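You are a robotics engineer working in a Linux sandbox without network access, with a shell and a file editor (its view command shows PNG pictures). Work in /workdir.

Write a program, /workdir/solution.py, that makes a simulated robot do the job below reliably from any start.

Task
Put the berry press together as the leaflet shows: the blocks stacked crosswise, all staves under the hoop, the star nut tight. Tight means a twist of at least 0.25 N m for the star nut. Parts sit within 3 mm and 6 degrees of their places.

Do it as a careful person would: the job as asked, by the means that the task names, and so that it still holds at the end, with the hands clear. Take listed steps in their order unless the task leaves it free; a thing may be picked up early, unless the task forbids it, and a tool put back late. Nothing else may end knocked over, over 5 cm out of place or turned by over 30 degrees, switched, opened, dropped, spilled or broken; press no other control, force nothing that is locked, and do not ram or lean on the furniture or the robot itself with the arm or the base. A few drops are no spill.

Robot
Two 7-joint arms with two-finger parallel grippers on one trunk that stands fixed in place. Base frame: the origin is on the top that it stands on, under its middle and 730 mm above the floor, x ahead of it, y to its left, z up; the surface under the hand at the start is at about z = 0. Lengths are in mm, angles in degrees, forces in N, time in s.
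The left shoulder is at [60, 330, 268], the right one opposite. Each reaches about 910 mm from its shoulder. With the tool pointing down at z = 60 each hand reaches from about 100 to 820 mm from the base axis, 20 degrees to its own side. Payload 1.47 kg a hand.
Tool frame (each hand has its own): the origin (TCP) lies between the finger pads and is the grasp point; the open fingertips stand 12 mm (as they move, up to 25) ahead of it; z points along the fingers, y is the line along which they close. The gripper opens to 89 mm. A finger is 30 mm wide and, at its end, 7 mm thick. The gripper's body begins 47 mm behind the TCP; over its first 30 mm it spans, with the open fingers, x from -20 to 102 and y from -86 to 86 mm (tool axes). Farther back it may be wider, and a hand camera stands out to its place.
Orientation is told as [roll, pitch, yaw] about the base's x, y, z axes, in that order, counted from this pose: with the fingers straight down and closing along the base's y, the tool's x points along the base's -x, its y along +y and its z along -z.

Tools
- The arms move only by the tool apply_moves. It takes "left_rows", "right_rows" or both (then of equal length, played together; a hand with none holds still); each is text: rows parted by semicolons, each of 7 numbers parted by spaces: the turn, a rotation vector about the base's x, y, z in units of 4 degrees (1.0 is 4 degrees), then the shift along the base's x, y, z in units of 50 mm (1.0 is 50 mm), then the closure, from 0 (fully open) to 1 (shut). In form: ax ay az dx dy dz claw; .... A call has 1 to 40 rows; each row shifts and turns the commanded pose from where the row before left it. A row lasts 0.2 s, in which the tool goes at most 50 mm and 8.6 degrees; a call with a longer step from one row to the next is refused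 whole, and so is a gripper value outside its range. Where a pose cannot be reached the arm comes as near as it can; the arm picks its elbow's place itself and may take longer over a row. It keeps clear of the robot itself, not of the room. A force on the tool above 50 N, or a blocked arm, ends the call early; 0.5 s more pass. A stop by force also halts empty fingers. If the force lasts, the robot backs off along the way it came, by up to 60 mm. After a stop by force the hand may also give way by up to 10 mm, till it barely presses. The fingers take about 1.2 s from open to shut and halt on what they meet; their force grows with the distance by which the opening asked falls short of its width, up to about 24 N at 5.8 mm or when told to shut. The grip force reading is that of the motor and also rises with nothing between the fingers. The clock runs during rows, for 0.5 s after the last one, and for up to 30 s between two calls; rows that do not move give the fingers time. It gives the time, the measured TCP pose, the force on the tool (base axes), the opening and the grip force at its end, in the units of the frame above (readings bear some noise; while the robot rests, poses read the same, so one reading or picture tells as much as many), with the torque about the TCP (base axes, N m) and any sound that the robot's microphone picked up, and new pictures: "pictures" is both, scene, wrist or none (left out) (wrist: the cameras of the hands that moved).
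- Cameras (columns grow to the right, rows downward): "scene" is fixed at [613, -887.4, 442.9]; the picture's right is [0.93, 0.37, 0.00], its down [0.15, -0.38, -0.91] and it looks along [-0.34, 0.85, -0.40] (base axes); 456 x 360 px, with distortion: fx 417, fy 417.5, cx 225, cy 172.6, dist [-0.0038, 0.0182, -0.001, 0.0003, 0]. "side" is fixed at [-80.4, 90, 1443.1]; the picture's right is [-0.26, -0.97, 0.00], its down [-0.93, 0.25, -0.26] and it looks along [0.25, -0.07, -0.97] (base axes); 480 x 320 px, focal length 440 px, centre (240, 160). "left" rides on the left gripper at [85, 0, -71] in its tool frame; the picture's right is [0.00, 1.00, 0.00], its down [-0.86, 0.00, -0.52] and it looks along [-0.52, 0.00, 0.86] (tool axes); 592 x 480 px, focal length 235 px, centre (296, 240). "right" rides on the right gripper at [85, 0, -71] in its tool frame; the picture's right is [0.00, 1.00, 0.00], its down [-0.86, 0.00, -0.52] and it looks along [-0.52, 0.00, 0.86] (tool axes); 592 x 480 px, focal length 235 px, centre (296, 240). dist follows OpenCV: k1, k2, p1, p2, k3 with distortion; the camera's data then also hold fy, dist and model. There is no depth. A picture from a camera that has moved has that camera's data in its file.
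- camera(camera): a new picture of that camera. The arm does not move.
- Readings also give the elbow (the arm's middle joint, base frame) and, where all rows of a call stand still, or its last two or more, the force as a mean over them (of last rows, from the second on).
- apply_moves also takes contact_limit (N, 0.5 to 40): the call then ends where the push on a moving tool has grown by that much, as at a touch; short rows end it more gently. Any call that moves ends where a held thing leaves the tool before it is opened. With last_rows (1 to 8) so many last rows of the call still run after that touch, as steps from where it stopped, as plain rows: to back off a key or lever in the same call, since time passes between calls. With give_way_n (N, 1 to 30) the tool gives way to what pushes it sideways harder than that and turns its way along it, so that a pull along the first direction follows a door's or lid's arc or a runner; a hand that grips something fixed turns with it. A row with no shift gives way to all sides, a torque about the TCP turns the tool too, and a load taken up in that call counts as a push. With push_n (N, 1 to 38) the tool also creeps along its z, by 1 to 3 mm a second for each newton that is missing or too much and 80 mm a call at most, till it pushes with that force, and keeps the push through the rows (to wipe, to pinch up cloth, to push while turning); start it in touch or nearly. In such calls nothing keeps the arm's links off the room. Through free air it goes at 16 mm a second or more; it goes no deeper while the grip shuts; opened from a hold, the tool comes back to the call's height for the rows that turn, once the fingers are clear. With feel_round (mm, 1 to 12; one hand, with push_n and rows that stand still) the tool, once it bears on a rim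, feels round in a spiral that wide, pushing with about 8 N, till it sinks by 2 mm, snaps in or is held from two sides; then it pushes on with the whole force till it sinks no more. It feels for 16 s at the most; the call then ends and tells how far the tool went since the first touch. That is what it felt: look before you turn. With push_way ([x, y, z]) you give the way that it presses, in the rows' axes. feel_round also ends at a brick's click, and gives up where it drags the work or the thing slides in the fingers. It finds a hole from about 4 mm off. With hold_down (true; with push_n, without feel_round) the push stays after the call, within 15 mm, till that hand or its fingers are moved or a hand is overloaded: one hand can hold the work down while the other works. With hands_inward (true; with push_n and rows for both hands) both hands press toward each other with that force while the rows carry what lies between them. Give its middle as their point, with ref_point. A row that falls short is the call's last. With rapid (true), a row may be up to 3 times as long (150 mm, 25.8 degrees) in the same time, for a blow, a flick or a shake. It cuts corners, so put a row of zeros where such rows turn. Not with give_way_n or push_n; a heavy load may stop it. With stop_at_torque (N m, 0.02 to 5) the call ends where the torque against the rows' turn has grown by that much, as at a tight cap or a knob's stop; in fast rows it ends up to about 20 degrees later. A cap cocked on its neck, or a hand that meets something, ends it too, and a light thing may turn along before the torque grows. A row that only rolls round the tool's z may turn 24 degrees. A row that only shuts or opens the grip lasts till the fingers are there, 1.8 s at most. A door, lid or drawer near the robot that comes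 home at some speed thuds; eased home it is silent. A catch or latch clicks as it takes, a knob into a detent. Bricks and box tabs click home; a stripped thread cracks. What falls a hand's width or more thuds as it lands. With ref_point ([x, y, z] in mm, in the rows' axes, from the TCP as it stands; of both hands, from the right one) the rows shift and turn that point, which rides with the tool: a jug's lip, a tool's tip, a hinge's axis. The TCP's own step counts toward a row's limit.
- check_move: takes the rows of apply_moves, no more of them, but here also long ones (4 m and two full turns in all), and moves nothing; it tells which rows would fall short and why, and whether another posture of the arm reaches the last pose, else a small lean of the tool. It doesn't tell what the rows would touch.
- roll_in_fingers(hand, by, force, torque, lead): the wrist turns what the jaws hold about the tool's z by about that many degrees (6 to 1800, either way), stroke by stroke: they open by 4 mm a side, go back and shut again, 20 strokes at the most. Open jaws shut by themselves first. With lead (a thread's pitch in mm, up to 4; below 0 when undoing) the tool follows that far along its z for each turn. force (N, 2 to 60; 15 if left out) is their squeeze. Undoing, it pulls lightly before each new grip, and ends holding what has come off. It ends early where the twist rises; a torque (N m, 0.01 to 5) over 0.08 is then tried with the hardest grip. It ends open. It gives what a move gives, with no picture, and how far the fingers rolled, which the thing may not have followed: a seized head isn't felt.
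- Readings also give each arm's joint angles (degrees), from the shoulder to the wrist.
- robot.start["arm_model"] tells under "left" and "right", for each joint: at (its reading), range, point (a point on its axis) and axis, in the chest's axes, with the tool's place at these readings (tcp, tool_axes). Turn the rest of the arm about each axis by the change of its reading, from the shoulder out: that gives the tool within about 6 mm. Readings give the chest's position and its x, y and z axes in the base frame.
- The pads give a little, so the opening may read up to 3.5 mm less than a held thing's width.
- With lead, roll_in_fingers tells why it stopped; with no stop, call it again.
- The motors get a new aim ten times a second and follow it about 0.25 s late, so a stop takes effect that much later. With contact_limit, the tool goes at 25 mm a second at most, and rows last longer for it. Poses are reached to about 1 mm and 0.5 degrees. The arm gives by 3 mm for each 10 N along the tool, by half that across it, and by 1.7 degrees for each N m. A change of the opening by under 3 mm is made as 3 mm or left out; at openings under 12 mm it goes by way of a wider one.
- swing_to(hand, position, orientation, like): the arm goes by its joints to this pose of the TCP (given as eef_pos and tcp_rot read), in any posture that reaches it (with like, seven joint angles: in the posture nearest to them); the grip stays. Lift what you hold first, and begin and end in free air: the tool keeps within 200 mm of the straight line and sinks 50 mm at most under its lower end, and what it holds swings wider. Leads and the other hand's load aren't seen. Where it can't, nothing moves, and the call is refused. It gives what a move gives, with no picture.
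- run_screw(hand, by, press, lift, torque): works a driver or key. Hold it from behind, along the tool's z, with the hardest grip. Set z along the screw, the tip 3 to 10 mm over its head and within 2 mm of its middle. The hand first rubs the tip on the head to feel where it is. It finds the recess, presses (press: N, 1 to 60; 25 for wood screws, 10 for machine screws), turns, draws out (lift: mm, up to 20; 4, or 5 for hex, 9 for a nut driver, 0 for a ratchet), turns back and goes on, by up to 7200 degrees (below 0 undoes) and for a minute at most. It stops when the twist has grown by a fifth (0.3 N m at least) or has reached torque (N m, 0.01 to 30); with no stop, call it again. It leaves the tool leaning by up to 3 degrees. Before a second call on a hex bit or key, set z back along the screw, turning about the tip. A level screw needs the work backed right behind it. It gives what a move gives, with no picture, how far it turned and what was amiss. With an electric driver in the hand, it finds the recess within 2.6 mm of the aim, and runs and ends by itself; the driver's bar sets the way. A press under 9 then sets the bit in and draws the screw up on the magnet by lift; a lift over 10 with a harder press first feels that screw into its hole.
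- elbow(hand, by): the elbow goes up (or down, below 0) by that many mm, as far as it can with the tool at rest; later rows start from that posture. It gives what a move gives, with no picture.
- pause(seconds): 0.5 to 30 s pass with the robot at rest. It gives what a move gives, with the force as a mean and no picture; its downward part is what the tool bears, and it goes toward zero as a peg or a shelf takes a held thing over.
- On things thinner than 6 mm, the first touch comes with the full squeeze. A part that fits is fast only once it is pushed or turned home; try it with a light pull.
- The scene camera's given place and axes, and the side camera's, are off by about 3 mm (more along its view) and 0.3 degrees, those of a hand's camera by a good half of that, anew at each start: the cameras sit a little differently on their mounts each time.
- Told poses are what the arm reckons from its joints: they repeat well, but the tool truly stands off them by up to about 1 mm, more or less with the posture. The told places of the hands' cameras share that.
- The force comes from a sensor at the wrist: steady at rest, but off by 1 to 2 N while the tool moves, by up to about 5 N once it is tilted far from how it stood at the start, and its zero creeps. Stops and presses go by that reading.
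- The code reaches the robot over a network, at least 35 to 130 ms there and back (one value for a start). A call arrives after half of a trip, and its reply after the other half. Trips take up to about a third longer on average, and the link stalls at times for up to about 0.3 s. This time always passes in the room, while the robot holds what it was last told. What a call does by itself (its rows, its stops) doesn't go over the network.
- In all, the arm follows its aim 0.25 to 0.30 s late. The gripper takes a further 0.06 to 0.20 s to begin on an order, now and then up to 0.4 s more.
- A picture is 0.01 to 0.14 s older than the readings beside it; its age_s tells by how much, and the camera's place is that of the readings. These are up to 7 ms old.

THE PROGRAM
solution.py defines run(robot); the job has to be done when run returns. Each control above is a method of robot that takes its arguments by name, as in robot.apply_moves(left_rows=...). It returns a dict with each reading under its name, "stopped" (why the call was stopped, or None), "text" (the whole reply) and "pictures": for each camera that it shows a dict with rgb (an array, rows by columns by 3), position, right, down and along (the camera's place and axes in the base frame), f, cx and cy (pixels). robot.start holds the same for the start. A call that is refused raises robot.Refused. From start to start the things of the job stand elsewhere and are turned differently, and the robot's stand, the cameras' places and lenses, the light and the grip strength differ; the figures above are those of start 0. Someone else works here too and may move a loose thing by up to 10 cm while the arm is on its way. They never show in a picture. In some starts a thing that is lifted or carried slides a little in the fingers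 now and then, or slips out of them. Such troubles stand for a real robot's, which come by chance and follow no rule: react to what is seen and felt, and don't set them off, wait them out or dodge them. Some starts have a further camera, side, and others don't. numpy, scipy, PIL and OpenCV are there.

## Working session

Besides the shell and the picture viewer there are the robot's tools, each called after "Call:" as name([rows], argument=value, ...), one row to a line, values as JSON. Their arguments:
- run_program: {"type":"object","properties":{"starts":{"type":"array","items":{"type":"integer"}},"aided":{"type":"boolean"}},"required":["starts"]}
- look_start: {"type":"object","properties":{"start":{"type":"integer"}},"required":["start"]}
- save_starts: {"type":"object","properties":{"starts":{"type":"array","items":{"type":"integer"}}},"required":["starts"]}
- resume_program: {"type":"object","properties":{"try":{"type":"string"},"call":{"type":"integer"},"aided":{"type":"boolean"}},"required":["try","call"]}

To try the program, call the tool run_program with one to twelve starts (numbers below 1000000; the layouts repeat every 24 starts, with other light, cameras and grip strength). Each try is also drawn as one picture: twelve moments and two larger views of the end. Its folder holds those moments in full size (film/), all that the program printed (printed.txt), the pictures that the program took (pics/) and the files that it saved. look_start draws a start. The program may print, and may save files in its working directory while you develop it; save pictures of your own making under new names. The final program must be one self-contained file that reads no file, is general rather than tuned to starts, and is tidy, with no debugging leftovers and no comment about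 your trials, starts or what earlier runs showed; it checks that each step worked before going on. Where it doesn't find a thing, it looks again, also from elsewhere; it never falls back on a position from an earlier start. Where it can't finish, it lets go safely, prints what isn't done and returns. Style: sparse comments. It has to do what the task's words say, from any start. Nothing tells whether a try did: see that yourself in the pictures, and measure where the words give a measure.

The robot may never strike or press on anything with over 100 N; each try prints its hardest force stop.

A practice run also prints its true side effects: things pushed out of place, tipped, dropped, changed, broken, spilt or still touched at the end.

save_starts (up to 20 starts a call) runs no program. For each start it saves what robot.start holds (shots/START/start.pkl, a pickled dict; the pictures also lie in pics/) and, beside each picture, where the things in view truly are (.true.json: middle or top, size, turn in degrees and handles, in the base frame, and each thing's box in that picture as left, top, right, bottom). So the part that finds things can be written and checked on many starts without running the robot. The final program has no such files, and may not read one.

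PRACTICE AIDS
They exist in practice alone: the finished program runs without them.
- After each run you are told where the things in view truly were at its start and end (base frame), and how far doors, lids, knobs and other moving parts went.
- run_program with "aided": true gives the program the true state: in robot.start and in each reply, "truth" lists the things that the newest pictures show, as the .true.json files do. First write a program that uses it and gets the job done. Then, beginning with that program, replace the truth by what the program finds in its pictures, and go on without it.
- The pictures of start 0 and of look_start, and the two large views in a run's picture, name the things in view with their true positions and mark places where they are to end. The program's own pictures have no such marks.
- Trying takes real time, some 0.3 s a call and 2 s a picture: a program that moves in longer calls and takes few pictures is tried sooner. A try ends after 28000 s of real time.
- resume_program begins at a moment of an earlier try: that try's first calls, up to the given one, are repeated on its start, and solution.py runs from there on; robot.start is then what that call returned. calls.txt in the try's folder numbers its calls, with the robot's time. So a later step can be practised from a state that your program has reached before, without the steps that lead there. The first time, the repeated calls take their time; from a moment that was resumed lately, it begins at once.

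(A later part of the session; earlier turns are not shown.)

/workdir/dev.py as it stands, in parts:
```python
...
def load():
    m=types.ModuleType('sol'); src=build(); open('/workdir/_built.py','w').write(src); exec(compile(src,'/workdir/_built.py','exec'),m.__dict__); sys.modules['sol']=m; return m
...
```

```bash
cd /workdir; ./lg 033_start15 180 260 all | cut -c1-190 | grep -v "press moved" | head -70; ./lg 033_start15 490 560 | head -40
```

```text
 180   302  369       . apply r (340.6 51.5 96.0) (-0.1 -14.9 -90.0) F (-0.7 -0.1 -0.1) op 73.9 j7 -28 
 181   302  370    load block (340.7 46.5 77.8) y-0.0 t0.1 sc0.36 in hand (0.6 -0.0 0.2) (-0.0 -0.0 -0.0) ERR(0.7 1.5 -0.2) true y0.0 t1
 182   303  371       . apply r (340.5 50.7 97.3) (0.0 -14.8 -90.1) F (-0.7 0.2 0.0) op 73.9 j7 -28 
 183   305  377       . apply r (340.9 51.3 87.3) (-0.1 -14.9 -90.0) F (-0.3 0.3 0.4) op 73.9 j7 -27 stopped in row 10 (right hand): TOUCH
 183   305  377   LOWER  calls 1 height 0.3 side (0.0 0.0)
 183   305  377   TRIM 0 (0.5 -0.0 0.3) (0.5 -0.0 0.3)
 184   306  380       . apply r (340.9 51.3 87.2) (-0.1 -14.9 -90.0) F (-0.3 0.4 0.0) op 86.1 j7 -27 
 185   308  381       . apply r (340.5 51.3 136.9) (-0.1 -14.8 -90.1) F (-1.0 0.1 0.3) op 86.1 j7 -28 
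 186   308  382    refine block (341.5 45.5 68.7) y0.9 t0.2 sc0.51L moved (0.5 -0.8 0.0) 1.0 ERR(1.5 -0.5 -0.3) true y0.0 t0 True
 186   308  382   CHECK block (341.5 45.5 68.7) y0.9 t0.2 sc0.51L seated (0.9 1.0) ERR(1.5 -0.5 -0.3) true y0.0 t0 
 186   308  384 PLAN lower blocks 1.6s block (217.6 432.9 21.0) y-61.0 t0.0 sc0.72L left final to (340.9 4.2 71.1) gap 23.1 5.3 cost 4.0 0.0 5.4 w 74 op 89.0 86 tilt 29 30
 187   311  386       . apply r (339.9 50.5 195.6) (-0.1 -14.9 -90.0) F (-0.8 -0.1 -0.1) op 86.1 j7 -29 
 188   314  388       . swing r (269.1 -470.4 350.1) (0.0 0.0 79.7) F (-0.3 0.3 0.2) op 86.1 j7 66 
 189   315  389       . apply l (270.1 469.6 350.5) (0.0 -0.1 -80.0) F (0.3 0.0 0.3) op 88.8 j7 66 
 190   317  390       . swing l (224.1 436.4 197.2) (-0.1 -30.0 -151.1) F (1.2 0.3 1.2) op 88.8 j7 -2 
 193   322  395       . apply l (224.1 436.3 84.2) (0.0 -30.1 -151.0) F (0.7 0.4 0.6) op 88.8 j7 -1 
 194   322  395    refine block (217.7 434.5 21.0) y-61.2 t0.0 sc0.74L moved (0.1 1.6 0.0) 0.2 ERR(0.7 -0.5 -0.0) true y-61.0 t0 
 195   326  398       . apply l (224.5 437.8 34.0) (0.0 -30.1 -151.0) F (0.9 0.6 1.1) op 88.8 j7 -1 
 196   328  403       . apply l (224.6 437.9 34.2) (0.0 -30.1 -151.0) F (0.9 0.6 1.6) op 73.9 j7 -1 
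 197   331  407       . apply l (224.0 438.0 197.9) (0.0 -30.1 -151.0) F (1.0 0.9 0.3) op 73.9 j7 -2 
 198   332  409       . swing l (368.1 307.2 214.2) (0.3 -29.3 153.0) F (-0.1 2.7 -0.1) op 43.6 j7 -14 stopped (left hand): the held thing left the tool
 198   332  409    SOUND ['thud']
 198   332  409 TROUBLE the left arm was stopped on its way
 199   333  410       . apply l (366.9 309.1 213.9) (0.2 -29.4 153.6) F (0.3 0.0 0.2) op 0.0 j7 -14 
 199   333  410 FIND [array([360.16, 312.39, 200.6 ])]
 201   338  414       . apply l (267.1 411.2 222.2) (0.6 35.1 0.4) F (0.6 0.6 0.8) op 0.0 j7 -175 
 202   346  421       . swing l (269.0 409.9 223.2) (0.1 35.2 -0.1) F (0.8 0.8 1.0) op 0.0 j7 168 
 203   348  422       . apply l (268.9 409.8 223.6) (0.0 34.8 -0.2) F (0.6 0.5 0.7) op 88.4 j7 168 
 206   349  424       . apply l (268.3 269.7 223.2) (0.1 34.9 -0.1) F (0.4 0.3 1.1) op 88.4 j7 175 
 209   352  426       . apply l (269.1 130.3 223.2) (-0.1 34.9 -0.2) F (0.9 0.4 0.8) op 88.4 j7 175 
 212   354  428       . apply l (469.1 130.3 243.0) (-0.1 12.1 -0.1) F (0.6 0.3 0.4) op 88.4 j7 166 
 215   356  430       . apply l (468.6 269.3 243.1) (-0.1 11.9 -0.1) F (0.8 0.2 0.5) op 88.4 j7 149 
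 218   358  432       . apply l (468.1 409.7 242.7) (-0.3 12.0 -0.1) F (0.5 0.0 0.6) op 88.4 j7 135 
 221   359  433       . apply l (567.6 409.7 229.5) (-0.1 25.4 -0.1) F (1.1 0.2 0.7) op 88.4 j7 145 
 224   361  435       . apply l (566.9 270.5 230.3) (-0.2 25.1 -0.1) F (0.6 0.3 0.6) op 88.4 j7 158 
 227   363  437       . apply l (566.8 130.5 230.0) (0.2 25.0 0.1) F (0.8 0.6 0.4) op 88.4 j7 176 
 228   363  441 SURVEY  ['(0.6 1.5 -4.2 1.6 -0.9 1.3)', '(-0.9 -0.7 -0.9 1.2 0.0 0.2)'] missing []
 228   363  441      block (362.8 348.0 18.8) y-105.6 t90.0 sc0.78L ERR(0.8 -1.0 -0.2) true y-106.0 t90
 228   363  443 PLAN lower blocks 2.2s block (154.0 -202.8 17.3) y-154.0 t6.9 sc0.72 right final to (340.9 4.2 71.1) gap 6.6 9.6 cost 17.5 1.5 5.3 w 74 op 89.0 86 tilt 33 30
 229   372  449       . swing l (270.1 470.5 349.4) (-0.2 0.0 -80.2) F (0.8 -0.5 0.2) op 88.4 j7 66 
 230   373  450       . apply r (269.6 -470.2 349.8) (0.1 0.0 80.0) F (-0.7 0.1 0.6) op 88.8 j7 66 
 231   376  452       . swing r (143.2 -196.1 201.3) (7.1 -33.6 -67.8) F (-0.6 0.3 0.1) op 88.8 j7 -23 
 234   382  456       . apply r (143.4 -196.5 82.7) (7.1 -33.5 -68.0) F (-0.5 0.4 0.6) op 88.8 j7 -15 
 235   382  457    refine block (153.0 -201.2 17.2) y25.2 t7.2 sc0.75 moved (-1.0 1.5 -0.2) 1.0 ERR(-0.0 0.8 -0.8) true y26.0 t7 
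 236   385  459       . apply r (146.6 -191.8 32.5) (7.1 -33.5 -68.6) F (-0.9 0.4 0.3) op 88.8 j7 -8 
 237   387  464       . apply r (147.3 -192.2 32.8) (7.2 -33.5 -68.6) F (-1.3 0.8 1.0) op 73.9 j7 -8 
 238   390  468       . apply r (141.9 -195.3 201.4) (7.3 -33.7 -69.0) F (-0.9 0.5 -0.2) op 73.9 j7 -22 
 239   392  471       . swing r (144.9 -61.6 226.6) (-2.1 -11.2 -160.1) F (-0.5 0.2 -0.8) op 73.9 j7 42 
 240   394  474       . swing r (341.3 -5.7 197.6) (0.2 -29.8 89.9) F (-0.4 0.3 -0.4) op 73.9 j7 103 
 242   394  475    load block (341.3 3.9 178.2) y-179.9 t0.1 sc0.61 in hand (1.4 -0.0 2.7) (0.0 -0.1 -0.3) ERR(0.3 -0.1 -0.8) true y180.0 t1
 243   399  481       . apply r (341.7 -5.7 97.4) (0.1 -29.7 90.0) F (-0.5 0.4 -0.4) op 73.9 j7 80 
 244   399  482    load block (341.7 4.0 78.2) y-179.8 t0.1 sc0.52 in hand (-0.2 -0.0 -0.1) (0.0 -0.0 -0.0) ERR(0.7 -0.0 -0.8) true y-180.0 t1
 245   400  483       . apply r (340.5 -5.8 97.3) (0.2 -29.7 90.1) F (-0.2 0.1 -0.5) op 73.9 j7 80 
 246   402  488       . apply r (341.4 -5.1 87.9) (0.2 -29.8 90.0) F (-0.4 0.1 0.3) op 73.9 j7 76 stopped in row 10 (right hand): TOUCH
 246   402  488   LOWER  calls 1 height 0.1 side (0.0 0.0)
 246   402  488   TRIM 0 (0.4 0.6 0.1) (0.4 0.6 0.1)
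 247   404  491       . apply r (341.4 -5.1 87.8) (0.2 -29.8 90.0) F (-0.6 0.3 -0.1) op 86.1 j7 76 
 248   406  492       . apply r (340.5 -6.1 137.7) (0.1 -29.7 90.1) F (-0.2 0.5 -0.1) op 86.1 j7 91 
 249   406  493    refine block (342.4 4.0 68.6) y180.0 t0.1 sc0.58L moved (1.0 -0.6 -0.0) 0.3 ERR(1.4 -1.0 -0.4) true y180.0 t0 True
 249   406  493   CHECK block (342.4 4.0 68.6) y180.0 t0.1 sc0.58L seated (0.9 0.3) ERR(1.4 -1.0 -0.4) true y180.0 t0 
 249   406  494 PLAN upper blocks 1.0s block (362.8 348.0 18.8) y-105.6 t90.0 sc0.78L left ASIDE to (345.8 334.4 20.8) gap 5.4 26.9 cost 16.2 1.5 10.7 w 74 op 83 86 tilt 29 60
 250   408  495       . apply r (340.7 -5.6 196.7) (0.0 -29.3 90.0) F (0.0 0.7 -0.3) op 86.1 j7 103 
 251   410  497       . swing r (269.3 -470.1 350.4) (-0.2 -0.1 80.1) F (0.0 0.4 0.1) op 86.1 j7 66 
 252   411  497       . apply l (269.9 470.8 350.0) (0.0 0.0 -80.1) F (0.7 -0.3 0.5) op 82.5 j7 66 
 253   413  499       . swing l (372.7 346.0 197.7) (0.1 -30.2 164.4) F (0.9 0.1 1.0) op 82.5 j7 -12 
 256   419  503       . apply l (372.3 345.6 85.7) (0.0 -30.1 164.6) F (0.8 0.1 0.6) op 82.5 j7 -9 
 257   419  504    refine block (362.6 348.3 18.8) y-105.8 t90.0 sc0.74L moved (-0.1 0.3 0.0) 0.1 ERR(0.6 -0.7 -0.2) true y-106.0 t90 
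 258   422  506       . apply l (372.2 345.9 35.4) (0.0 -30.1 164.1) F (0.0 0.1 0.7) op 82.5 j7 -8 
 259   423  510       . apply l (372.1 345.9 35.5) (0.0 -30.1 164.2) F (0.5 0.0 1.1) op 73.9 j7 -8 
 260   426  514       . apply l (371.8 346.0 196.8) (0.0 -30.1 164.1) F (0.4 0.2 0.5) op 73.9 j7 -12 
 491   826 1080    refine stave (289.6 63.5 86.2) y-127.5 t0.2 sc0.48L moved (-0.1 0.1 0.0) 1.5  True
 491   826 1080   CHECK stave (289.6 63.5 86.2) y-127.5 t0.2 sc0.48L seated (0.4 1.4)  
 491   826 1080 PLAN staves 0.7s stave (561.2 -167.4 35.0) y92.4 t52.1 sc0.54 right ASIDE to (366.2 -165.6 58.1) gap 11.1 28.3 cost 5.2 4.0 6.0 w 31 op 53 43 tilt 7 45
 497   837 1091    refine stave (560.9 -168.2 34.9) y92.1 t51.8 sc0.64 moved (-0.3 -0.7 -0.0) 0.4 ERR(0.9 -1.2 0.9) true y-87.0 t53 
 503   850 1110    load stave (366.5 -165.2 214.9) y-119.9 t0.2 sc0.61 in hand (2.1 -0.6 2.4) (-0.0 0.0 -0.1) ERR(0.5 0.8 -1.1) true y61.0 t1
 505   858 1121    load stave (366.6 -165.3 69.9) y-119.9 t0.2 sc0.63 in hand (0.2 -0.0 -0.0) (-0.0 0.0 0.2) ERR(0.6 -0.3 -2.1) true y61.0 t1
 506   861 1126   LOWER  calls 1 height -1.8 side (0.0 0.0)
 509   864 1140    refine stave (369.3 -166.9 58.1) y-118.8 t0.0 sc0.60L moved (2.0 -1.2 0.0) 1.2 ERR(2.3 0.1 0.1) true y61.0 t1 True
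 509   864 1140   CHECK stave (369.3 -166.9 58.1) y-118.8 t0.0 sc0.60L aside  ERR(2.3 0.1 0.1) true y61.0 t1 
 509   864 1140 PLAN staves 0.1s stave (369.3 -166.9 58.1) y-118.8 t0.0 sc0.60L right final to (277.2 25.5 91.2) gap 30.0 5.3 cost 0.5 0.0 1.8 w 12 op 34 24 tilt 0 0
 516   874 1157    refine stave (368.3 -166.3 58.1) y-119.6 t0.0 sc0.63L moved (-1.0 0.6 -0.0) 0.9 ERR(1.3 0.7 0.1) true y61.0 t0 
 522   883 1172    load stave (278.1 26.8 211.2) y-90.2 t3.5 sc0.47L in hand (2.6 -0.0 6.7) (-0.0 3.6 0.0) ERR(0.1 3.8 0.2) true y90.0 t1
 524   889 1181    load stave (276.9 25.5 107.4) y-90.3 t0.2 sc0.36L in hand (0.2 -0.1 0.1) (-0.0 -0.0 -0.0) ERR(-0.1 3.5 0.4) true y90.0 t3
 550   928 1300   LOWER the stave does not go in calls 26 height 15.4 side (2.8 -0.0)
 550   928 1300 TROUBLE the stave does not go in
 551   929 1304   REPLAN put 0
 555   932 1311    load stave (225.8 164.7 218.3) y-119.8 t0.2 sc0.45L in hand (-0.1 -0.1 -0.1) (0.0 -0.0 -0.0) ERR(2.8 3.7 0.3) true y60.0 t3
 557   939 1321    load stave (226.2 164.2 69.5) y-120.4 t0.2 sc0.46L in hand (-0.1 0.3 -0.1) (0.0 -0.0 0.2) ERR(3.2 3.2 0.5) true y60.0 t3
 559   943 1333   LOWER  calls 2 height 1.2 side (0.0 0.0)
```

```bash
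cd /workdir; ./brief 033_start21 033_start16 033_start3 033_start4 033_start22 | cut -c1-200; ls runs/033_start15 runs/033_start15/film
```

```text
== 033_start21
 102   124  175 SURVEY  ['(-0.6 -1.5 -0.1 -0.6 -0.4 -0.7)', '(0.7 -0.8 -0.4 -0.0 -0.1 0.3)'] missing []
 166   276  340    REFUSED swing_to it found no way there; nothing moved
 168   279  342    REFUSED swing_to it found no way there; nothing moved
 170   282  344    REFUSED swing_to it found no way there; nothing moved
 172   284  347    REFUSED swing_to it found no way there; nothing moved
 174   287  348    REFUSED swing_to it found no way there; nothing moved
 174   287  348 TROUBLE no clear way for the left arm
 181   302  366 TROUBLE could not make out or take hold of: block
 181   302  366 FIND [array([ 170.74, -207.66,   18.61])]
 196   315  380   GONE ['block (170.7 -207.7 18.6) y-25.0 t9.3 sc0.28']
 196   315  382 SURVEY  ['(-0.6 -1.5 -0.1 -0.6 -0.4 -0.7)', '(0.7 -0.8 -0.4 -0.0 -0.1 0.3)'] missing []
 199   323  390    REFUSED swing_to it found no way there; nothing moved
 201   326  392    REFUSED swing_to it found no way there; nothing moved
 203   329  394    REFUSED swing_to it found no way there; nothing moved
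 205   332  397    REFUSED swing_to it found no way there; nothing moved
 207   334  398    REFUSED swing_to it found no way there; nothing moved
 207   334  398 TROUBLE no clear way for the left arm
 227   371  444 PLAN lower blocks 3.3s block (168.8 157.7 17.7) y112.8 t13.1 sc0.80 right ASIDE to (275.0 214.8 20.9) gap 9.0 10.6 cost 7.2 0.0 5.4 w 74 op 89.0 86 tilt 33 45
 268   447  535 PLAN upper blocks 1.7s block (161.0 -292.4 17.4) y-39.1 t7.4 sc0.75 right ASIDE to (275.0 214.8 20.9) gap 15.9 5.8 cost 9.4 1.5 13.8 w 74 op 89.0 86 tilt 40 45
 310   519  654 PLAN upper blocks 33.1s block (154.4 287.6 11.0) y94.4 t90.0 sc0.72L left ASIDE to (224.9 284.7 18.9) gap -0.1 10.6 cost 40.9 2.0 5.8 w 26 op 35 38 tilt 40 40
 319   566  691 TROUBLE could not make out or take hold of: block
 319   566  691 FIND [array([154.18, 287.46,  10.99])]
 332   579  706 SURVEY  ['(-0.6 -1.5 -0.1 -0.6 -0.4 -0.7)', '(0.7 -0.8 -0.4 -0.0 -0.1 0.3)'] missing []
 332   579  737 PLAN upper blocks 31.0s block (154.3 287.9 11.0) y-85.4 t90.0 sc0.76L left ASIDE to (224.9 284.7 18.9) gap -0.1 30.0 cost 43.3 2.0 8.0 w 26 op 35 38 tilt 40 40
 339   624  775 TROUBLE could not make out or take hold of: block
 339   624  775 FIND [array([153.32, 288.45,  10.99])]
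 352   635  789 SURVEY  ['(-0.6 -1.5 -0.1 -0.6 -0.4 -0.7)', '(0.7 -0.8 -0.4 -0.0 -0.1 0.3)'] missing []
 352   635  832 PLAN failed upper blocks could not make out or take hold of: block
 352   635  832 TROUBLE could not make out or take hold of: block
 352   635  832 FIND [array([154.26, 288.01,  11.  ])]
 364   672  860 SURVEY  ['(-0.6 -1.5 -0.1 -0.6 -0.4 -0.7)', '(0.7 -0.8 -0.4 -0.0 -0.1 0.3)'] missing []
 364   672  889 PLAN upper blocks 29.5s block (154.2 287.6 11.0) y94.6 t90.0 sc0.76L left ASIDE to (224.9 284.7 18.9) gap 0.0 10.7 cost 39.2 2.0 5.8 w 26 op 35 38 tilt 40 40
 371   717  920 TROUBLE could not make out or take hold of: block
 371   717  920 FIND [array([154.45, 287.51,  10.99])]
 384   731  935 SURVEY  ['(-0.6 -1.5 -0.1 -0.6 -0.4 -0.7)', '(0.7 -0.8 -0.4 -0.0 -0.1 0.3)'] missing []
 384   731  967 PLAN upper blocks 32.2s block (154.4 287.9 11.0) y-85.5 t90.0 sc0.76L left ASIDE to (224.9 284.7 18.9) gap -0.2 30.0 cost 44.6 2.0 8.0 w 26 op 35 38 tilt 40 40
 391   775  997 TROUBLE could not make out or take hold of: block
 391   775  997 FIND [array([153.39, 288.17,  10.99])]
 404   786 1009 SURVEY  ['(-0.6 -1.5 -0.1 -0.6 -0.4 -0.7)', '(0.7 -0.8 -0.4 -0.0 -0.1 0.3)'] missing []
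 404   786 1051 PLAN failed upper blocks could not make out or take hold of: block
 404   786 1051 TROUBLE could not make out or take hold of: block
 404   786 1051 FIND [array([154.42, 287.9 ,  11.  ])]
 416   824 1081 SURVEY  ['(-0.6 -1.5 -0.1 -0.6 -0.4 -0.7)', '(0.7 -0.8 -0.4 -0.0 -0.1 0.3)'] missing []
 416   824 1113 PLAN upper blocks 31.9s block (154.1 287.4 11.0) y94.6 t90.0 sc0.75L left ASIDE to (224.9 284.7 18.9) gap 0.1 10.7 cost 37.6 2.0 5.8 w 26 op 35 38 tilt 40 40
 423   869 1147 TROUBLE could not make out or take hold of: block
 423   869 1147 FIND [array([154.18, 287.54,  11.02])]
 436   882 1163 SURVEY  ['(-0.6 -1.5 -0.1 -0.6 -0.4 -0.7)', '(0.7 -0.8 -0.4 -0.0 -0.1 0.3)'] missing []
 436   882 1163 ABORT 6 seated, best 6
 436   882 1163 END undone ['upper blocks', 'thrust disc', 'staves', 'hoop', 'star nut'] robot time 797
== 033_start16
 105   140  186 SURVEY  ['(0.0 0.5 -4.0 -1.6 -0.3 -0.7)', '(0.2 0.8 -1.5 3.0 0.1 -2.6)'] missing []
 174   312  413   LOWER  calls 8 height 2.8 side (-1.4 0.0)
 193   340  444 AUDIT 4
 193   340  444   CHECK half plate (312.5 -76.9 47.3) y88.6 t0.2 sc0.62L seated (2.1 1.4) ERR(-0.5 0.1 -0.7) true y89.0 t0 
 232   413  534 PLAN upper blocks 4.5s block (157.7 -33.9 11.0) y85.1 t90.0 sc0.79L left ASIDE to (225.3 94.7 19.0) gap 5.9 25.5 cost 7.4 2.0 1.4 w 26 op 48 38 tilt 0 0
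 253   456  577 PLAN upper blocks 1.4s block (224.7 93.6 19.0) y-64.4 t90.0 sc0.50L left ASIDE to (225.3 94.7 21.0) gap 24.2 15.7 cost 4.3 1.5 14.0 w 74 op 89.0 86 tilt 30 60
 296   533  684 PLAN upper blocks 4.5s block (193.5 292.7 21.0) y-156.7 t0.0 sc0.71L left ASIDE to (225.3 294.7 21.1) gap 15.2 27.5 cost 7.3 1.8 5.3 w 22 op 44 34 tilt 30 30
 415   743  963 AUDIT 5
 483   870 1154    SOUND ['thud']
 483   870 1154 TROUBLE the right hand did not get through
 484   871 1156 FIND [array([ 502.6 , -386.62,  217.42])]
 497   884 1171 SURVEY  ['(0.0 0.5 -4.0 -1.6 -0.3 -0.7)', '(0.2 0.8 -1.5 3.0 0.1 -2.6)'] missing []
 600  1095 1463 TROUBLE could not make out or take hold of: stave
 600  1095 1463 FIND [array([365.28, 105.04,  57.99])]
 626  1123 1489   GONE ['stave (365.3 105.0 58.0) y60.0 t0.0 sc0.07L']
 626  1123 1492 SURVEY  ['(0.0 0.5 -4.0 -1.6 -0.3 -0.7)', '(0.2 0.8 -1.5 3.0 0.1 -2.6)'] missing []
 793  1600 2349   NUT TOP 1.2413601349978478
 794  1602 2351 END undone [] robot time 2224
== 033_start3
 101   125  180 SURVEY  ['(0.2 0.1 -3.2 -2.3 2.3 -2.4)', '(0.4 -1.1 -0.3 -1.1 -0.7 -2.1)'] missing []
 169   284  359    REFUSED swing_to it found no way there; nothing moved
 171   287  361    REFUSED swing_to it found no way there; nothing moved
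 173   290  363    REFUSED swing_to it found no way there; nothing moved
 175   292  365    REFUSED swing_to it found no way there; nothing moved
 177   295  367    REFUSED swing_to it found no way there; nothing moved
 177   295  367 TROUBLE no clear way for the left arm
 197   334  420 PLAN lower blocks 3.8s block (154.2 -33.4 10.9) y83.8 t90.0 sc0.82L right ASIDE to (224.8 94.9 19.1) gap 5.8 20.5 cost 8.3 2.0 0.8 w 26 op 48 38 tilt 0 0
 216   370  459 PLAN lower blocks 0.6s block (225.0 94.7 19.2) y83.3 t90.0 sc0.66L left ASIDE to (224.8 94.9 21.1) gap 22.6 26.9 cost 4.2 1.5 10.4 w 74 op 89.0 86 tilt 30 60
 257   442  543 PLAN upper blocks 1.1s block (47.6 241.6 13.0) y146.1 t0.0 sc0.81L left ASIDE to (224.7 244.9 21.3) gap 10.8 30.0 cost 13.7 7.1 8.3 w 22 op 37 34 tilt 45 45
 271   466  563 TROUBLE the block has slid in the fingers
 272   467  564   REPLAN put 4
 282   482  583 TROUBLE could not make out or take hold of: block
 282   482  583 FIND [array([225.29, 254.83,  46.25])]
 302   498  596   GONE ['block (225.3 254.8 46.2) y56.4 t35.2 sc0.19L']
 302   498  598 SURVEY  ['(0.2 0.1 -3.2 -2.3 2.3 -2.4)', '(0.4 -1.1 -0.3 -1.1 -0.7 -2.1)'] missing []
 321   535  646 PLAN upper blocks 1.4s block (159.1 -406.2 17.3) y4.4 t7.6 sc0.75 right ASIDE to (224.8 94.9 21.1) gap 7.7 21.0 cost 14.6 0.0 6.3 w 22 op 44 34 tilt 37 45
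 521   879 1144   CHECK stave (392.5 -112.6 85.7) y-129.0 t0.1 sc0.53L seated (0.5 3.2) ERR(0.5 -0.6 -0.3) true y55.0 t0 
 639  1084 1449 PLAN star nut 0.2s star nut (569.1 -357.1 21.2) y11.5 t70.6 sc0.45 right ASIDE to (355.4 -354.9 7.7) gap 30.0 30.0 cost 2.4 2.0 10.2 w 44 op 66 56 tilt 11 60
 645  1094 1456 TROUBLE could not make out or take hold of: star nut
 645  1094 1456 FIND [array([ 569.12, -357.12,   21.2 ])]
 662  1108 1472 SURVEY  ['(0.2 0.1 -3.2 -2.3 2.3 -2.4)', '(0.4 -1.1 -0.3 -1.1 -0.7 -2.1)'] missing []
 662  1108 1472 PLAN star nut 0.2s star nut (569.1 -357.1 21.5) y-169.0 t72.3 sc0.43 right ASIDE to (355.4 -354.9 7.7) gap 13.3 30.0 cost 6.3 2.0 10.2 w 49.5 op 71.5 61.5 tilt 24 60
 683  1146 1522 TROUBLE could not make out or take hold of: star nut
 683  1146 1522 FIND [array([ 355.71, -354.87,   31.21])]
 706  1161 1540   GONE ['star nut (355.7 -354.9 31.2) y150.0 t0.0 sc0.57L']
 706  1161 1540 SURVEY  ['(0.2 0.1 -3.2 -2.3 2.3 -2.4)', '(0.4 -1.1 -0.3 -1.1 -0.7 -2.1)'] missing []
 731  1364 2072   NUT TOP 1.5413601349978592
 732  1366 2074 END undone [] robot time 1947
== 033_start4
 104   137  178 SURVEY  ['(-1.3 -0.5 -3.8 0.5 0.8 -0.7)', '(0.5 0.9 -0.7 -0.1 1.3 1.7)'] missing []
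 195   354  426 TROUBLE could not make out or take hold of: block
 195   354  426 FIND [array([223.15, 310.13,  20.93])]
 212   370  439   GONE ['block (223.1 310.1 20.9) y26.9 t0.0 sc0.21L']
 212   370  440 SURVEY  ['(-1.3 -0.5 -3.8 0.5 0.8 -0.7)', '(0.5 0.9 -0.7 -0.1 1.3 1.7)'] missing []
 232   406  487 PLAN upper blocks 0.6s block (153.3 29.2 11.0) y98.8 t90.0 sc0.79L right ASIDE to (224.8 95.6 21.1) gap 4.5 26.8 cost 14.4 1.5 9.9 w 74 op 89.0 86 tilt 30 60
 275   484  575 PLAN upper blocks 0.6s block (136.3 -414.1 13.0) y92.3 t0.0 sc0.74L right ASIDE to (224.8 95.6 21.1) gap 10.5 25.1 cost 10.7 1.8 6.3 w 22 op 44 34 tilt 44 45
 357   624  775   CHECK stave (360.8 -134.3 86.5) y-162.5 t0.1 sc0.48L seated (2.3 0.5) ERR(0.8 0.7 0.5) true y-162.0 t0 
 492   873 1314 PLAN staves 162.8s stave (575.7 264.0 15.3) y14.0 t90.0 sc0.70L left ASIDE to (364.7 265.7 58.1) gap -0.8 30.0 cost 59.7 2.0 9.3 w 12 op 21 24 tilt 29 60
 501   921 1348 TROUBLE could not make out or take hold of: stave
 501   921 1348 FIND [array([576.79, 264.36,  15.28])]
 515   938 1364 SURVEY  ['(-1.3 -0.5 -3.8 0.5 0.8 -0.7)', '(0.5 0.9 -0.7 -0.1 1.3 1.7)'] missing []
 515   938 1517 PLAN staves 153.0s stave (575.2 264.1 15.4) y138.1 t90.0 sc0.72L left ASIDE to (364.7 265.7 58.1) gap -0.4 30.0 cost 60.9 2.0 9.1 w 12 op 21 24 tilt 29 60
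 641  1362 2331   NUT TOP 1.1413601349978535
 642  1365 2334 END undone [] robot time 1912
== 033_start22
 104   132  183 SURVEY  ['(-1.2 -0.8 1.2 0.6 -3.9 -1.2)', '(-0.3 0.6 0.6 0.9 -0.7 1.1)'] missing []
 189   325  407    REFUSED swing_to it found no way there; nothing moved
 191   327  408    REFUSED swing_to it found no way there; nothing moved
 193   331  411    REFUSED swing_to it found no way there; nothing moved
 195   333  413    REFUSED swing_to it found no way there; nothing moved
 197   335  415    REFUSED swing_to it found no way there; nothing moved
 197   335  415 TROUBLE no clear way for the left arm
 199   337  418    REFUSED swing_to it found no way there; nothing moved
 201   340  420    REFUSED swing_to it found no way there; nothing moved
 203   343  422    REFUSED swing_to it found no way there; nothing moved
 205   345  423    REFUSED swing_to it found no way there; nothing moved
 207   346  424    REFUSED swing_to it found no way there; nothing moved
 207   346  424 TROUBLE no clear way for the left arm
 227   382  468 PLAN upper blocks 1.5s block (91.0 225.4 12.9) y78.3 t0.0 sc0.79L left ASIDE to (225.2 225.2 21.0) gap 30.0 30.0 cost 10.5 1.8 8.1 w 22 op 44 34 tilt 45 45
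 239   407  489    REFUSED swing_to it found no way there; nothing moved
 271   467  573 PLAN upper blocks 15.7s stave (210.8 -472.3 58.0) y12.7 t0.0 sc0.67L right ASIDE to (225.2 65.2 58.0) gap 30.0 30.0 cost 4.1 2.0 4.4 w 12 op 34 24 tilt 29 30
 291   518  648 PLAN upper blocks 20.0s block (153.5 -370.1 11.0) y94.8 t90.0 sc0.76L right ASIDE to (335.2 125.2 19.0) gap 0.8 24.2 cost 33.4 2.0 5.0 w 26 op 35 38 tilt 39 40
 304   564  694 TROUBLE the block cannot be put down this way
 305   565  695   REPLAN put 2
 309   571  707 TROUBLE the block has slid in the fingers
 310   573  709   REPLAN put 2
 322   590  743 PLAN upper blocks 0.4s block (325.4 225.1 19.0) y123.5 t90.0 sc0.68L right ASIDE to (325.2 225.2 21.0) gap 30.0 22.3 cost 8.2 1.5 9.7 w 74 op 89.0 86 tilt 30 60
 705  1452 2202   NUT TOP 1.5413601349978592
 706  1454 2204 END undone [] robot time 2052
runs/033_start15:
aim.txt
built.py
calls.txt
film
film.png
log.txt
ov
pics
printed.txt
solution.py

runs/033_start15/film:
00_0s.png
01_33s.png
02_73s.png
03_109s.png
04_200s.png
05_287s.png
06_413s.png
07_578s.png
08_802s.png
09_939s.png
10_1100s.png
11_1240s.png
```

```bash
cd /workdir; ./lg 033_start15 516 552 all | cut -c1-190 | grep -v "CHECK [lr]"; ls runs/033_start15/ov | grep -E "^05[12]"
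```

```text
 516   874 1157    refine stave (368.3 -166.3 58.1) y-119.6 t0.0 sc0.63L moved (-1.0 0.6 -0.0) 0.9 ERR(1.3 0.7 0.1) true y61.0 t0 
 517   877 1160       . apply r (368.6 -166.0 110.8) (0.1 -0.1 -119.8) F (-0.3 0.1 0.7) op 34.0 j7 -32 
 518   878 1164       . apply r (368.6 -166.0 110.8) (0.1 0.0 -119.7) F (-0.5 0.1 0.8) op 11.9 j7 -32 
 519   881 1168       . apply r (368.0 -166.6 270.6) (0.1 -0.1 -119.8) F (-0.2 0.3 -0.1) op 11.9 j7 -33 
 520   883 1171       . swing r (277.9 24.7 270.6) (0.2 -0.1 -90.3) F (-0.5 0.2 0.3) op 11.9 j7 -32 
 522   883 1172    load stave (278.1 26.8 211.2) y-90.2 t3.5 sc0.47L in hand (2.6 -0.0 6.7) (-0.0 3.6 0.0) ERR(0.1 3.8 0.2) true y90.0 t1
 522   883 1172    press moved (-0.3 -0.2 0.0) 0.03 (340.9 25.2 8.3 -0.0 -0.0 -0.1)
 523   889 1180       . apply r (276.7 27.0 166.9) (0.3 -3.7 -90.4) F (-0.3 0.0 0.6) op 11.9 j7 -29 
 524   889 1181    load stave (276.9 25.5 107.4) y-90.3 t0.2 sc0.36L in hand (0.2 -0.1 0.1) (-0.0 -0.0 -0.0) ERR(-0.1 3.5 0.4) true y90.0 t3
 524   889 1181    press moved (0.1 0.1 0.0) 0.07 (341.0 25.4 8.2 -0.0 -0.1 -0.0)
 525   891 1186       . apply r (276.8 27.5 161.3) (0.2 -3.7 -90.4) F (-0.8 0.3 0.8) op 11.9 j7 -29 stopped in row 8 (right hand): TOUCH
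 526   893 1193       . apply r (277.1 27.9 161.3) (0.3 -3.7 -90.4) F (-0.6 0.3 0.6) op 11.9 j7 -29 stopped in row 5 (right hand): TOUCH
 527   894 1196       . apply r (276.9 28.4 163.2) (0.3 -3.7 -90.4) F (-0.6 -0.1 0.4) op 11.9 j7 -29 
 528   896 1202       . apply r (277.3 29.1 161.2) (0.2 -3.7 -90.4) F (-0.2 0.5 1.0) op 11.9 j7 -28 stopped in row 6 (right hand): TOUCH
 529   897 1205       . apply r (277.3 26.0 163.3) (0.3 -3.7 -90.4) F (-0.4 0.2 0.1) op 11.9 j7 -29 
 530   898 1210       . apply r (277.3 26.3 161.3) (0.3 -3.7 -90.4) F (-0.4 0.1 1.2) op 11.9 j7 -29 stopped in row 6 (right hand): TOUCH
 531   899 1213       . apply r (275.0 27.7 163.2) (0.3 -3.7 -90.3) F (-0.4 0.1 0.2) op 11.9 j7 -28 
 532   901 1219       . apply r (275.3 28.0 161.2) (0.2 -4.0 -90.4) F (-0.4 -0.3 0.9) op 11.9 j7 -28 stopped in row 6 (right hand): TOUCH
 533   902 1221       . apply r (278.3 27.1 163.1) (0.2 -3.9 -90.4) F (-0.9 0.1 0.4) op 11.9 j7 -29 
 534   904 1227       . apply r (278.4 27.3 161.3) (-0.1 -4.0 -90.3) F (-0.8 -0.2 1.3) op 11.9 j7 -29 stopped in row 6 (right hand): TOUCH
 535   905 1231       . apply r (276.5 30.1 163.4) (0.0 -3.5 -90.3) F (-0.7 -0.1 0.3) op 11.9 j7 -29 
 536   907 1236       . apply r (276.7 30.6 160.8) (0.0 -3.6 -90.3) F (-0.6 -0.1 1.3) op 11.9 j7 -29 stopped in row 6 (right hand): TOUCH
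 537   908 1239       . apply r (277.0 24.4 163.6) (0.0 -3.5 -90.3) F (-0.4 0.2 -0.1) op 11.9 j7 -29 
 538   910 1245       . apply r (277.4 25.1 161.2) (0.0 -3.5 -90.3) F (-0.7 0.5 0.9) op 11.9 j7 -29 stopped in row 6 (right hand): TOUCH
 539   911 1248       . apply r (275.7 28.6 163.6) (0.0 -3.5 -90.3) F (-0.3 0.0 0.2) op 11.9 j7 -29 
 540   913 1254       . apply r (276.0 29.3 160.9) (0.2 -3.8 -90.4) F (-0.4 0.0 1.0) op 11.9 j7 -28 stopped in row 6 (right hand): TOUCH
 541   914 1256       . apply r (275.3 26.1 163.6) (0.1 -3.7 -90.4) F (-0.5 0.4 0.2) op 11.9 j7 -29 
 542   916 1263       . apply r (275.7 26.4 161.0) (0.2 -3.7 -90.4) F (-0.6 0.0 0.9) op 11.9 j7 -29 stopped in row 7 (right hand): TOUCH
 543   917 1266       . apply r (278.4 26.3 163.9) (0.1 -3.7 -90.4) F (-0.8 0.3 0.0) op 11.9 j7 -29 
 544   919 1273       . apply r (278.1 26.1 161.3) (0.1 -3.7 -90.4) F (-0.8 -0.1 1.1) op 11.9 j7 -29 stopped in row 6 (right hand): TOUCH
 545   920 1276       . apply r (278.6 28.5 163.3) (0.1 -3.7 -90.4) F (-0.5 0.1 0.5) op 11.9 j7 -29 
 546   922 1281       . apply r (278.2 29.0 161.1) (-0.1 -3.9 -90.3) F (-0.5 0.1 1.2) op 11.9 j7 -29 stopped in row 6 (right hand): TOUCH
 547   923 1284       . apply r (274.2 27.1 163.6) (0.0 -3.9 -90.3) F (-0.5 -0.1 0.3) op 11.9 j7 -29 
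 548   925 1290       . apply r (274.2 27.3 162.2) (-0.1 -3.9 -90.3) F (-0.5 0.2 1.3) op 11.9 j7 -29 stopped in row 6 (right hand): TOUCH
 549   926 1293       . apply r (279.6 27.5 164.8) (-0.1 -3.9 -90.3) F (-0.5 0.0 0.5) op 11.9 j7 -29 
 550   928 1300       . apply r (279.2 27.1 161.1) (-0.1 -3.6 -90.1) F (-0.5 0.3 1.4) op 11.9 j7 -30 stopped in row 7 (right hand): TOUCH
 550   928 1300   LOWER the stave does not go in calls 26 height 15.4 side (2.8 -0.0)
 550   928 1300 TROUBLE the stave does not go in
 551   929 1304       . apply r (279.3 27.1 161.1) (-0.1 -3.6 -90.2) F (-0.4 0.2 1.3) op 11.9 j7 -30 
 551   929 1304   REPLAN put 0
 552   930 1308       . apply r (279.7 26.6 277.2) (0.0 -3.8 -90.2) F (-0.4 0.1 -0.1) op 11.9 j7 -31 
0514.view
0516.view
0516_refine.jpg
0522.view
0522_load.jpg
0524.view
0524_load.jpg
```

View /workdir/runs/033_start15/ov/0524_load.jpg

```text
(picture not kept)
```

```bash
cd /workdir; python3 - <<'E'
import cv2,pickle,numpy as np
a=cv2.imread('runs/033_start15/ov/0522_load.jpg')
d=pickle.load(open('runs/033_start15/ov/0522.view','rb')); im=cv2.imdecode(d['jpg'],1)[...,::-1]
b=cv2.resize(im,None,fx=2,fy=2,interpolation=cv2.INTER_CUBIC)
c=np.hstack([a[300:720,470:720],b[300:720,470:720]]); c=(255*(c/255.)**0.6).astype(np.uint8)
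cv2.imwrite('v/a.png',cv2.resize(c,None,fx=2,fy=2,interpolation=cv2.INTER_CUBIC))
E
cat t_load.py; ./lg 033_start15 560 800 | grep -E "load|LOWER|PLAN" | cut -c1-170
```

```text
import sys
from rl import *
def tr(t,truth):
    L=[k for k in truth if NAME.get(k['name']) is t.shape]
    if not L: return None
    k=min(L,key=lambda k:norm(np.array(k['centre'])-t.middle))
    if norm(t.middle-k['centre'])>30: return None
    a=angle(t.pose.R[:,2],EZ); f=lambda x:min(x,180-x)
    return np.r_[t.middle-k['centre'],f(a)-f(k['tilt'])]
for run in sys.argv[1:]:
  N=0;TT=0
  for n in numbers(run):
    if not os.path.exists(f'runs/{run}/ov/%04d_load.jpg'%n): continue
    try: J,arm,v=scene_at(run,n)
    except Exception as e: continue
    t=arm.load; h=arm.hold; e0=tr(t,v.truth); T=time.time()
    J.watch.follow_load(arm,v); e=tr(t,v.truth); d=arm.hold(t.shape.middle)-h(t.shape.middle); r=rotvec(arm.hold.R@h.R.T); N+=1; TT+=time.time()-T
    if norm(d)>float(os.environ.get("M",1.8)) or norm(r)>1.5 or e is not None and (norm(e[:3])>3 or abs(e[3])>2): print(run,n,t.shape.name,'sc %.2f'%t.score,'moved',f1(d),f1(r),'err',e0 is not None and f1(e0),'->',e is not None and f1(e))
  print(run,N,'%.2fs each'%(TT/max(N,1)))
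 601   987 1380 PLAN staves 0.1s stave (225.8 164.0 57.9) y-120.0 t0.0 sc0.48L right final to (276.6 23.7 91.2) gap 30.0 6.6 cost 0.9 0.0 0.8 w 12 op 34 24 tilt 0 0
 614  1009 1406    load stave (276.7 24.6 217.2) y-89.6 t0.4 sc0.41L in hand (0.1 -0.5 0.0) (-0.0 0.0 -0.4) ERR(0.7 6.6 0.2) true y90.0 t1
 616  1015 1414    load stave (276.8 25.6 107.2) y-90.2 t0.1 sc0.27L in hand (-0.1 0.0 -0.1) (0.0 0.0 0.0) ERR(-0.2 6.6 0.2) true y89.0 t0
 643  1055 1556   LOWER the stave does not go in calls 26 height 15.9 side (2.8 -0.0)
 644  1056 1562   REPLAN put 0
 648  1059 1574    load stave (225.7 164.9 217.8) y-120.2 t0.3 sc0.28L in hand (0.2 0.3 0.1) (0.0 -0.0 0.2) ERR(3.7 6.9 -0.2) true y60.0 t0
 650  1066 1583    load stave (226.0 164.5 69.3) y-119.9 t0.2 sc0.37L in hand (-0.4 -0.3 -0.1) (-0.0 -0.0 -0.3) ERR(3.0 5.5 0.3) true y60.0 t0
 652  1070 1591   LOWER  calls 1 height -0.1 side (0.0 0.0)
 693  1113 1639 PLAN staves 0.1s stave (226.2 166.1 57.9) y-122.5 t0.0 sc0.39L right final to (276.8 23.7 91.2) gap 30.0 6.2 cost 0.9 0.0 0.9 w 12 op 34 24 tilt 0 0
 706  1137 1665    load stave (276.8 23.7 218.0) y-90.1 t0.2 sc0.43L in hand (0.1 0.0 -0.0) (-0.0 0.0 0.0) ERR(0.8 6.7 -0.0) true y90.0 t0
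 708  1142 1677    load stave (277.0 25.3 107.9) y-89.9 t0.1 sc0.25L in hand (-0.0 -0.2 -0.1) (0.0 0.0 -0.1) ERR(0.0 7.3 -0.1) true y90.0 t0
 735  1183 1794   LOWER the stave does not go in calls 26 height 15.6 side (2.8 -0.0)
 736  1184 1797   REPLAN put 0
 740  1187 1805    load stave (225.5 165.1 217.6) y-120.0 t0.1 sc0.28L in hand (-0.1 0.1 0.1) (0.0 -0.0 0.1) ERR(3.5 6.1 -1.4) true y60.0 t0
```

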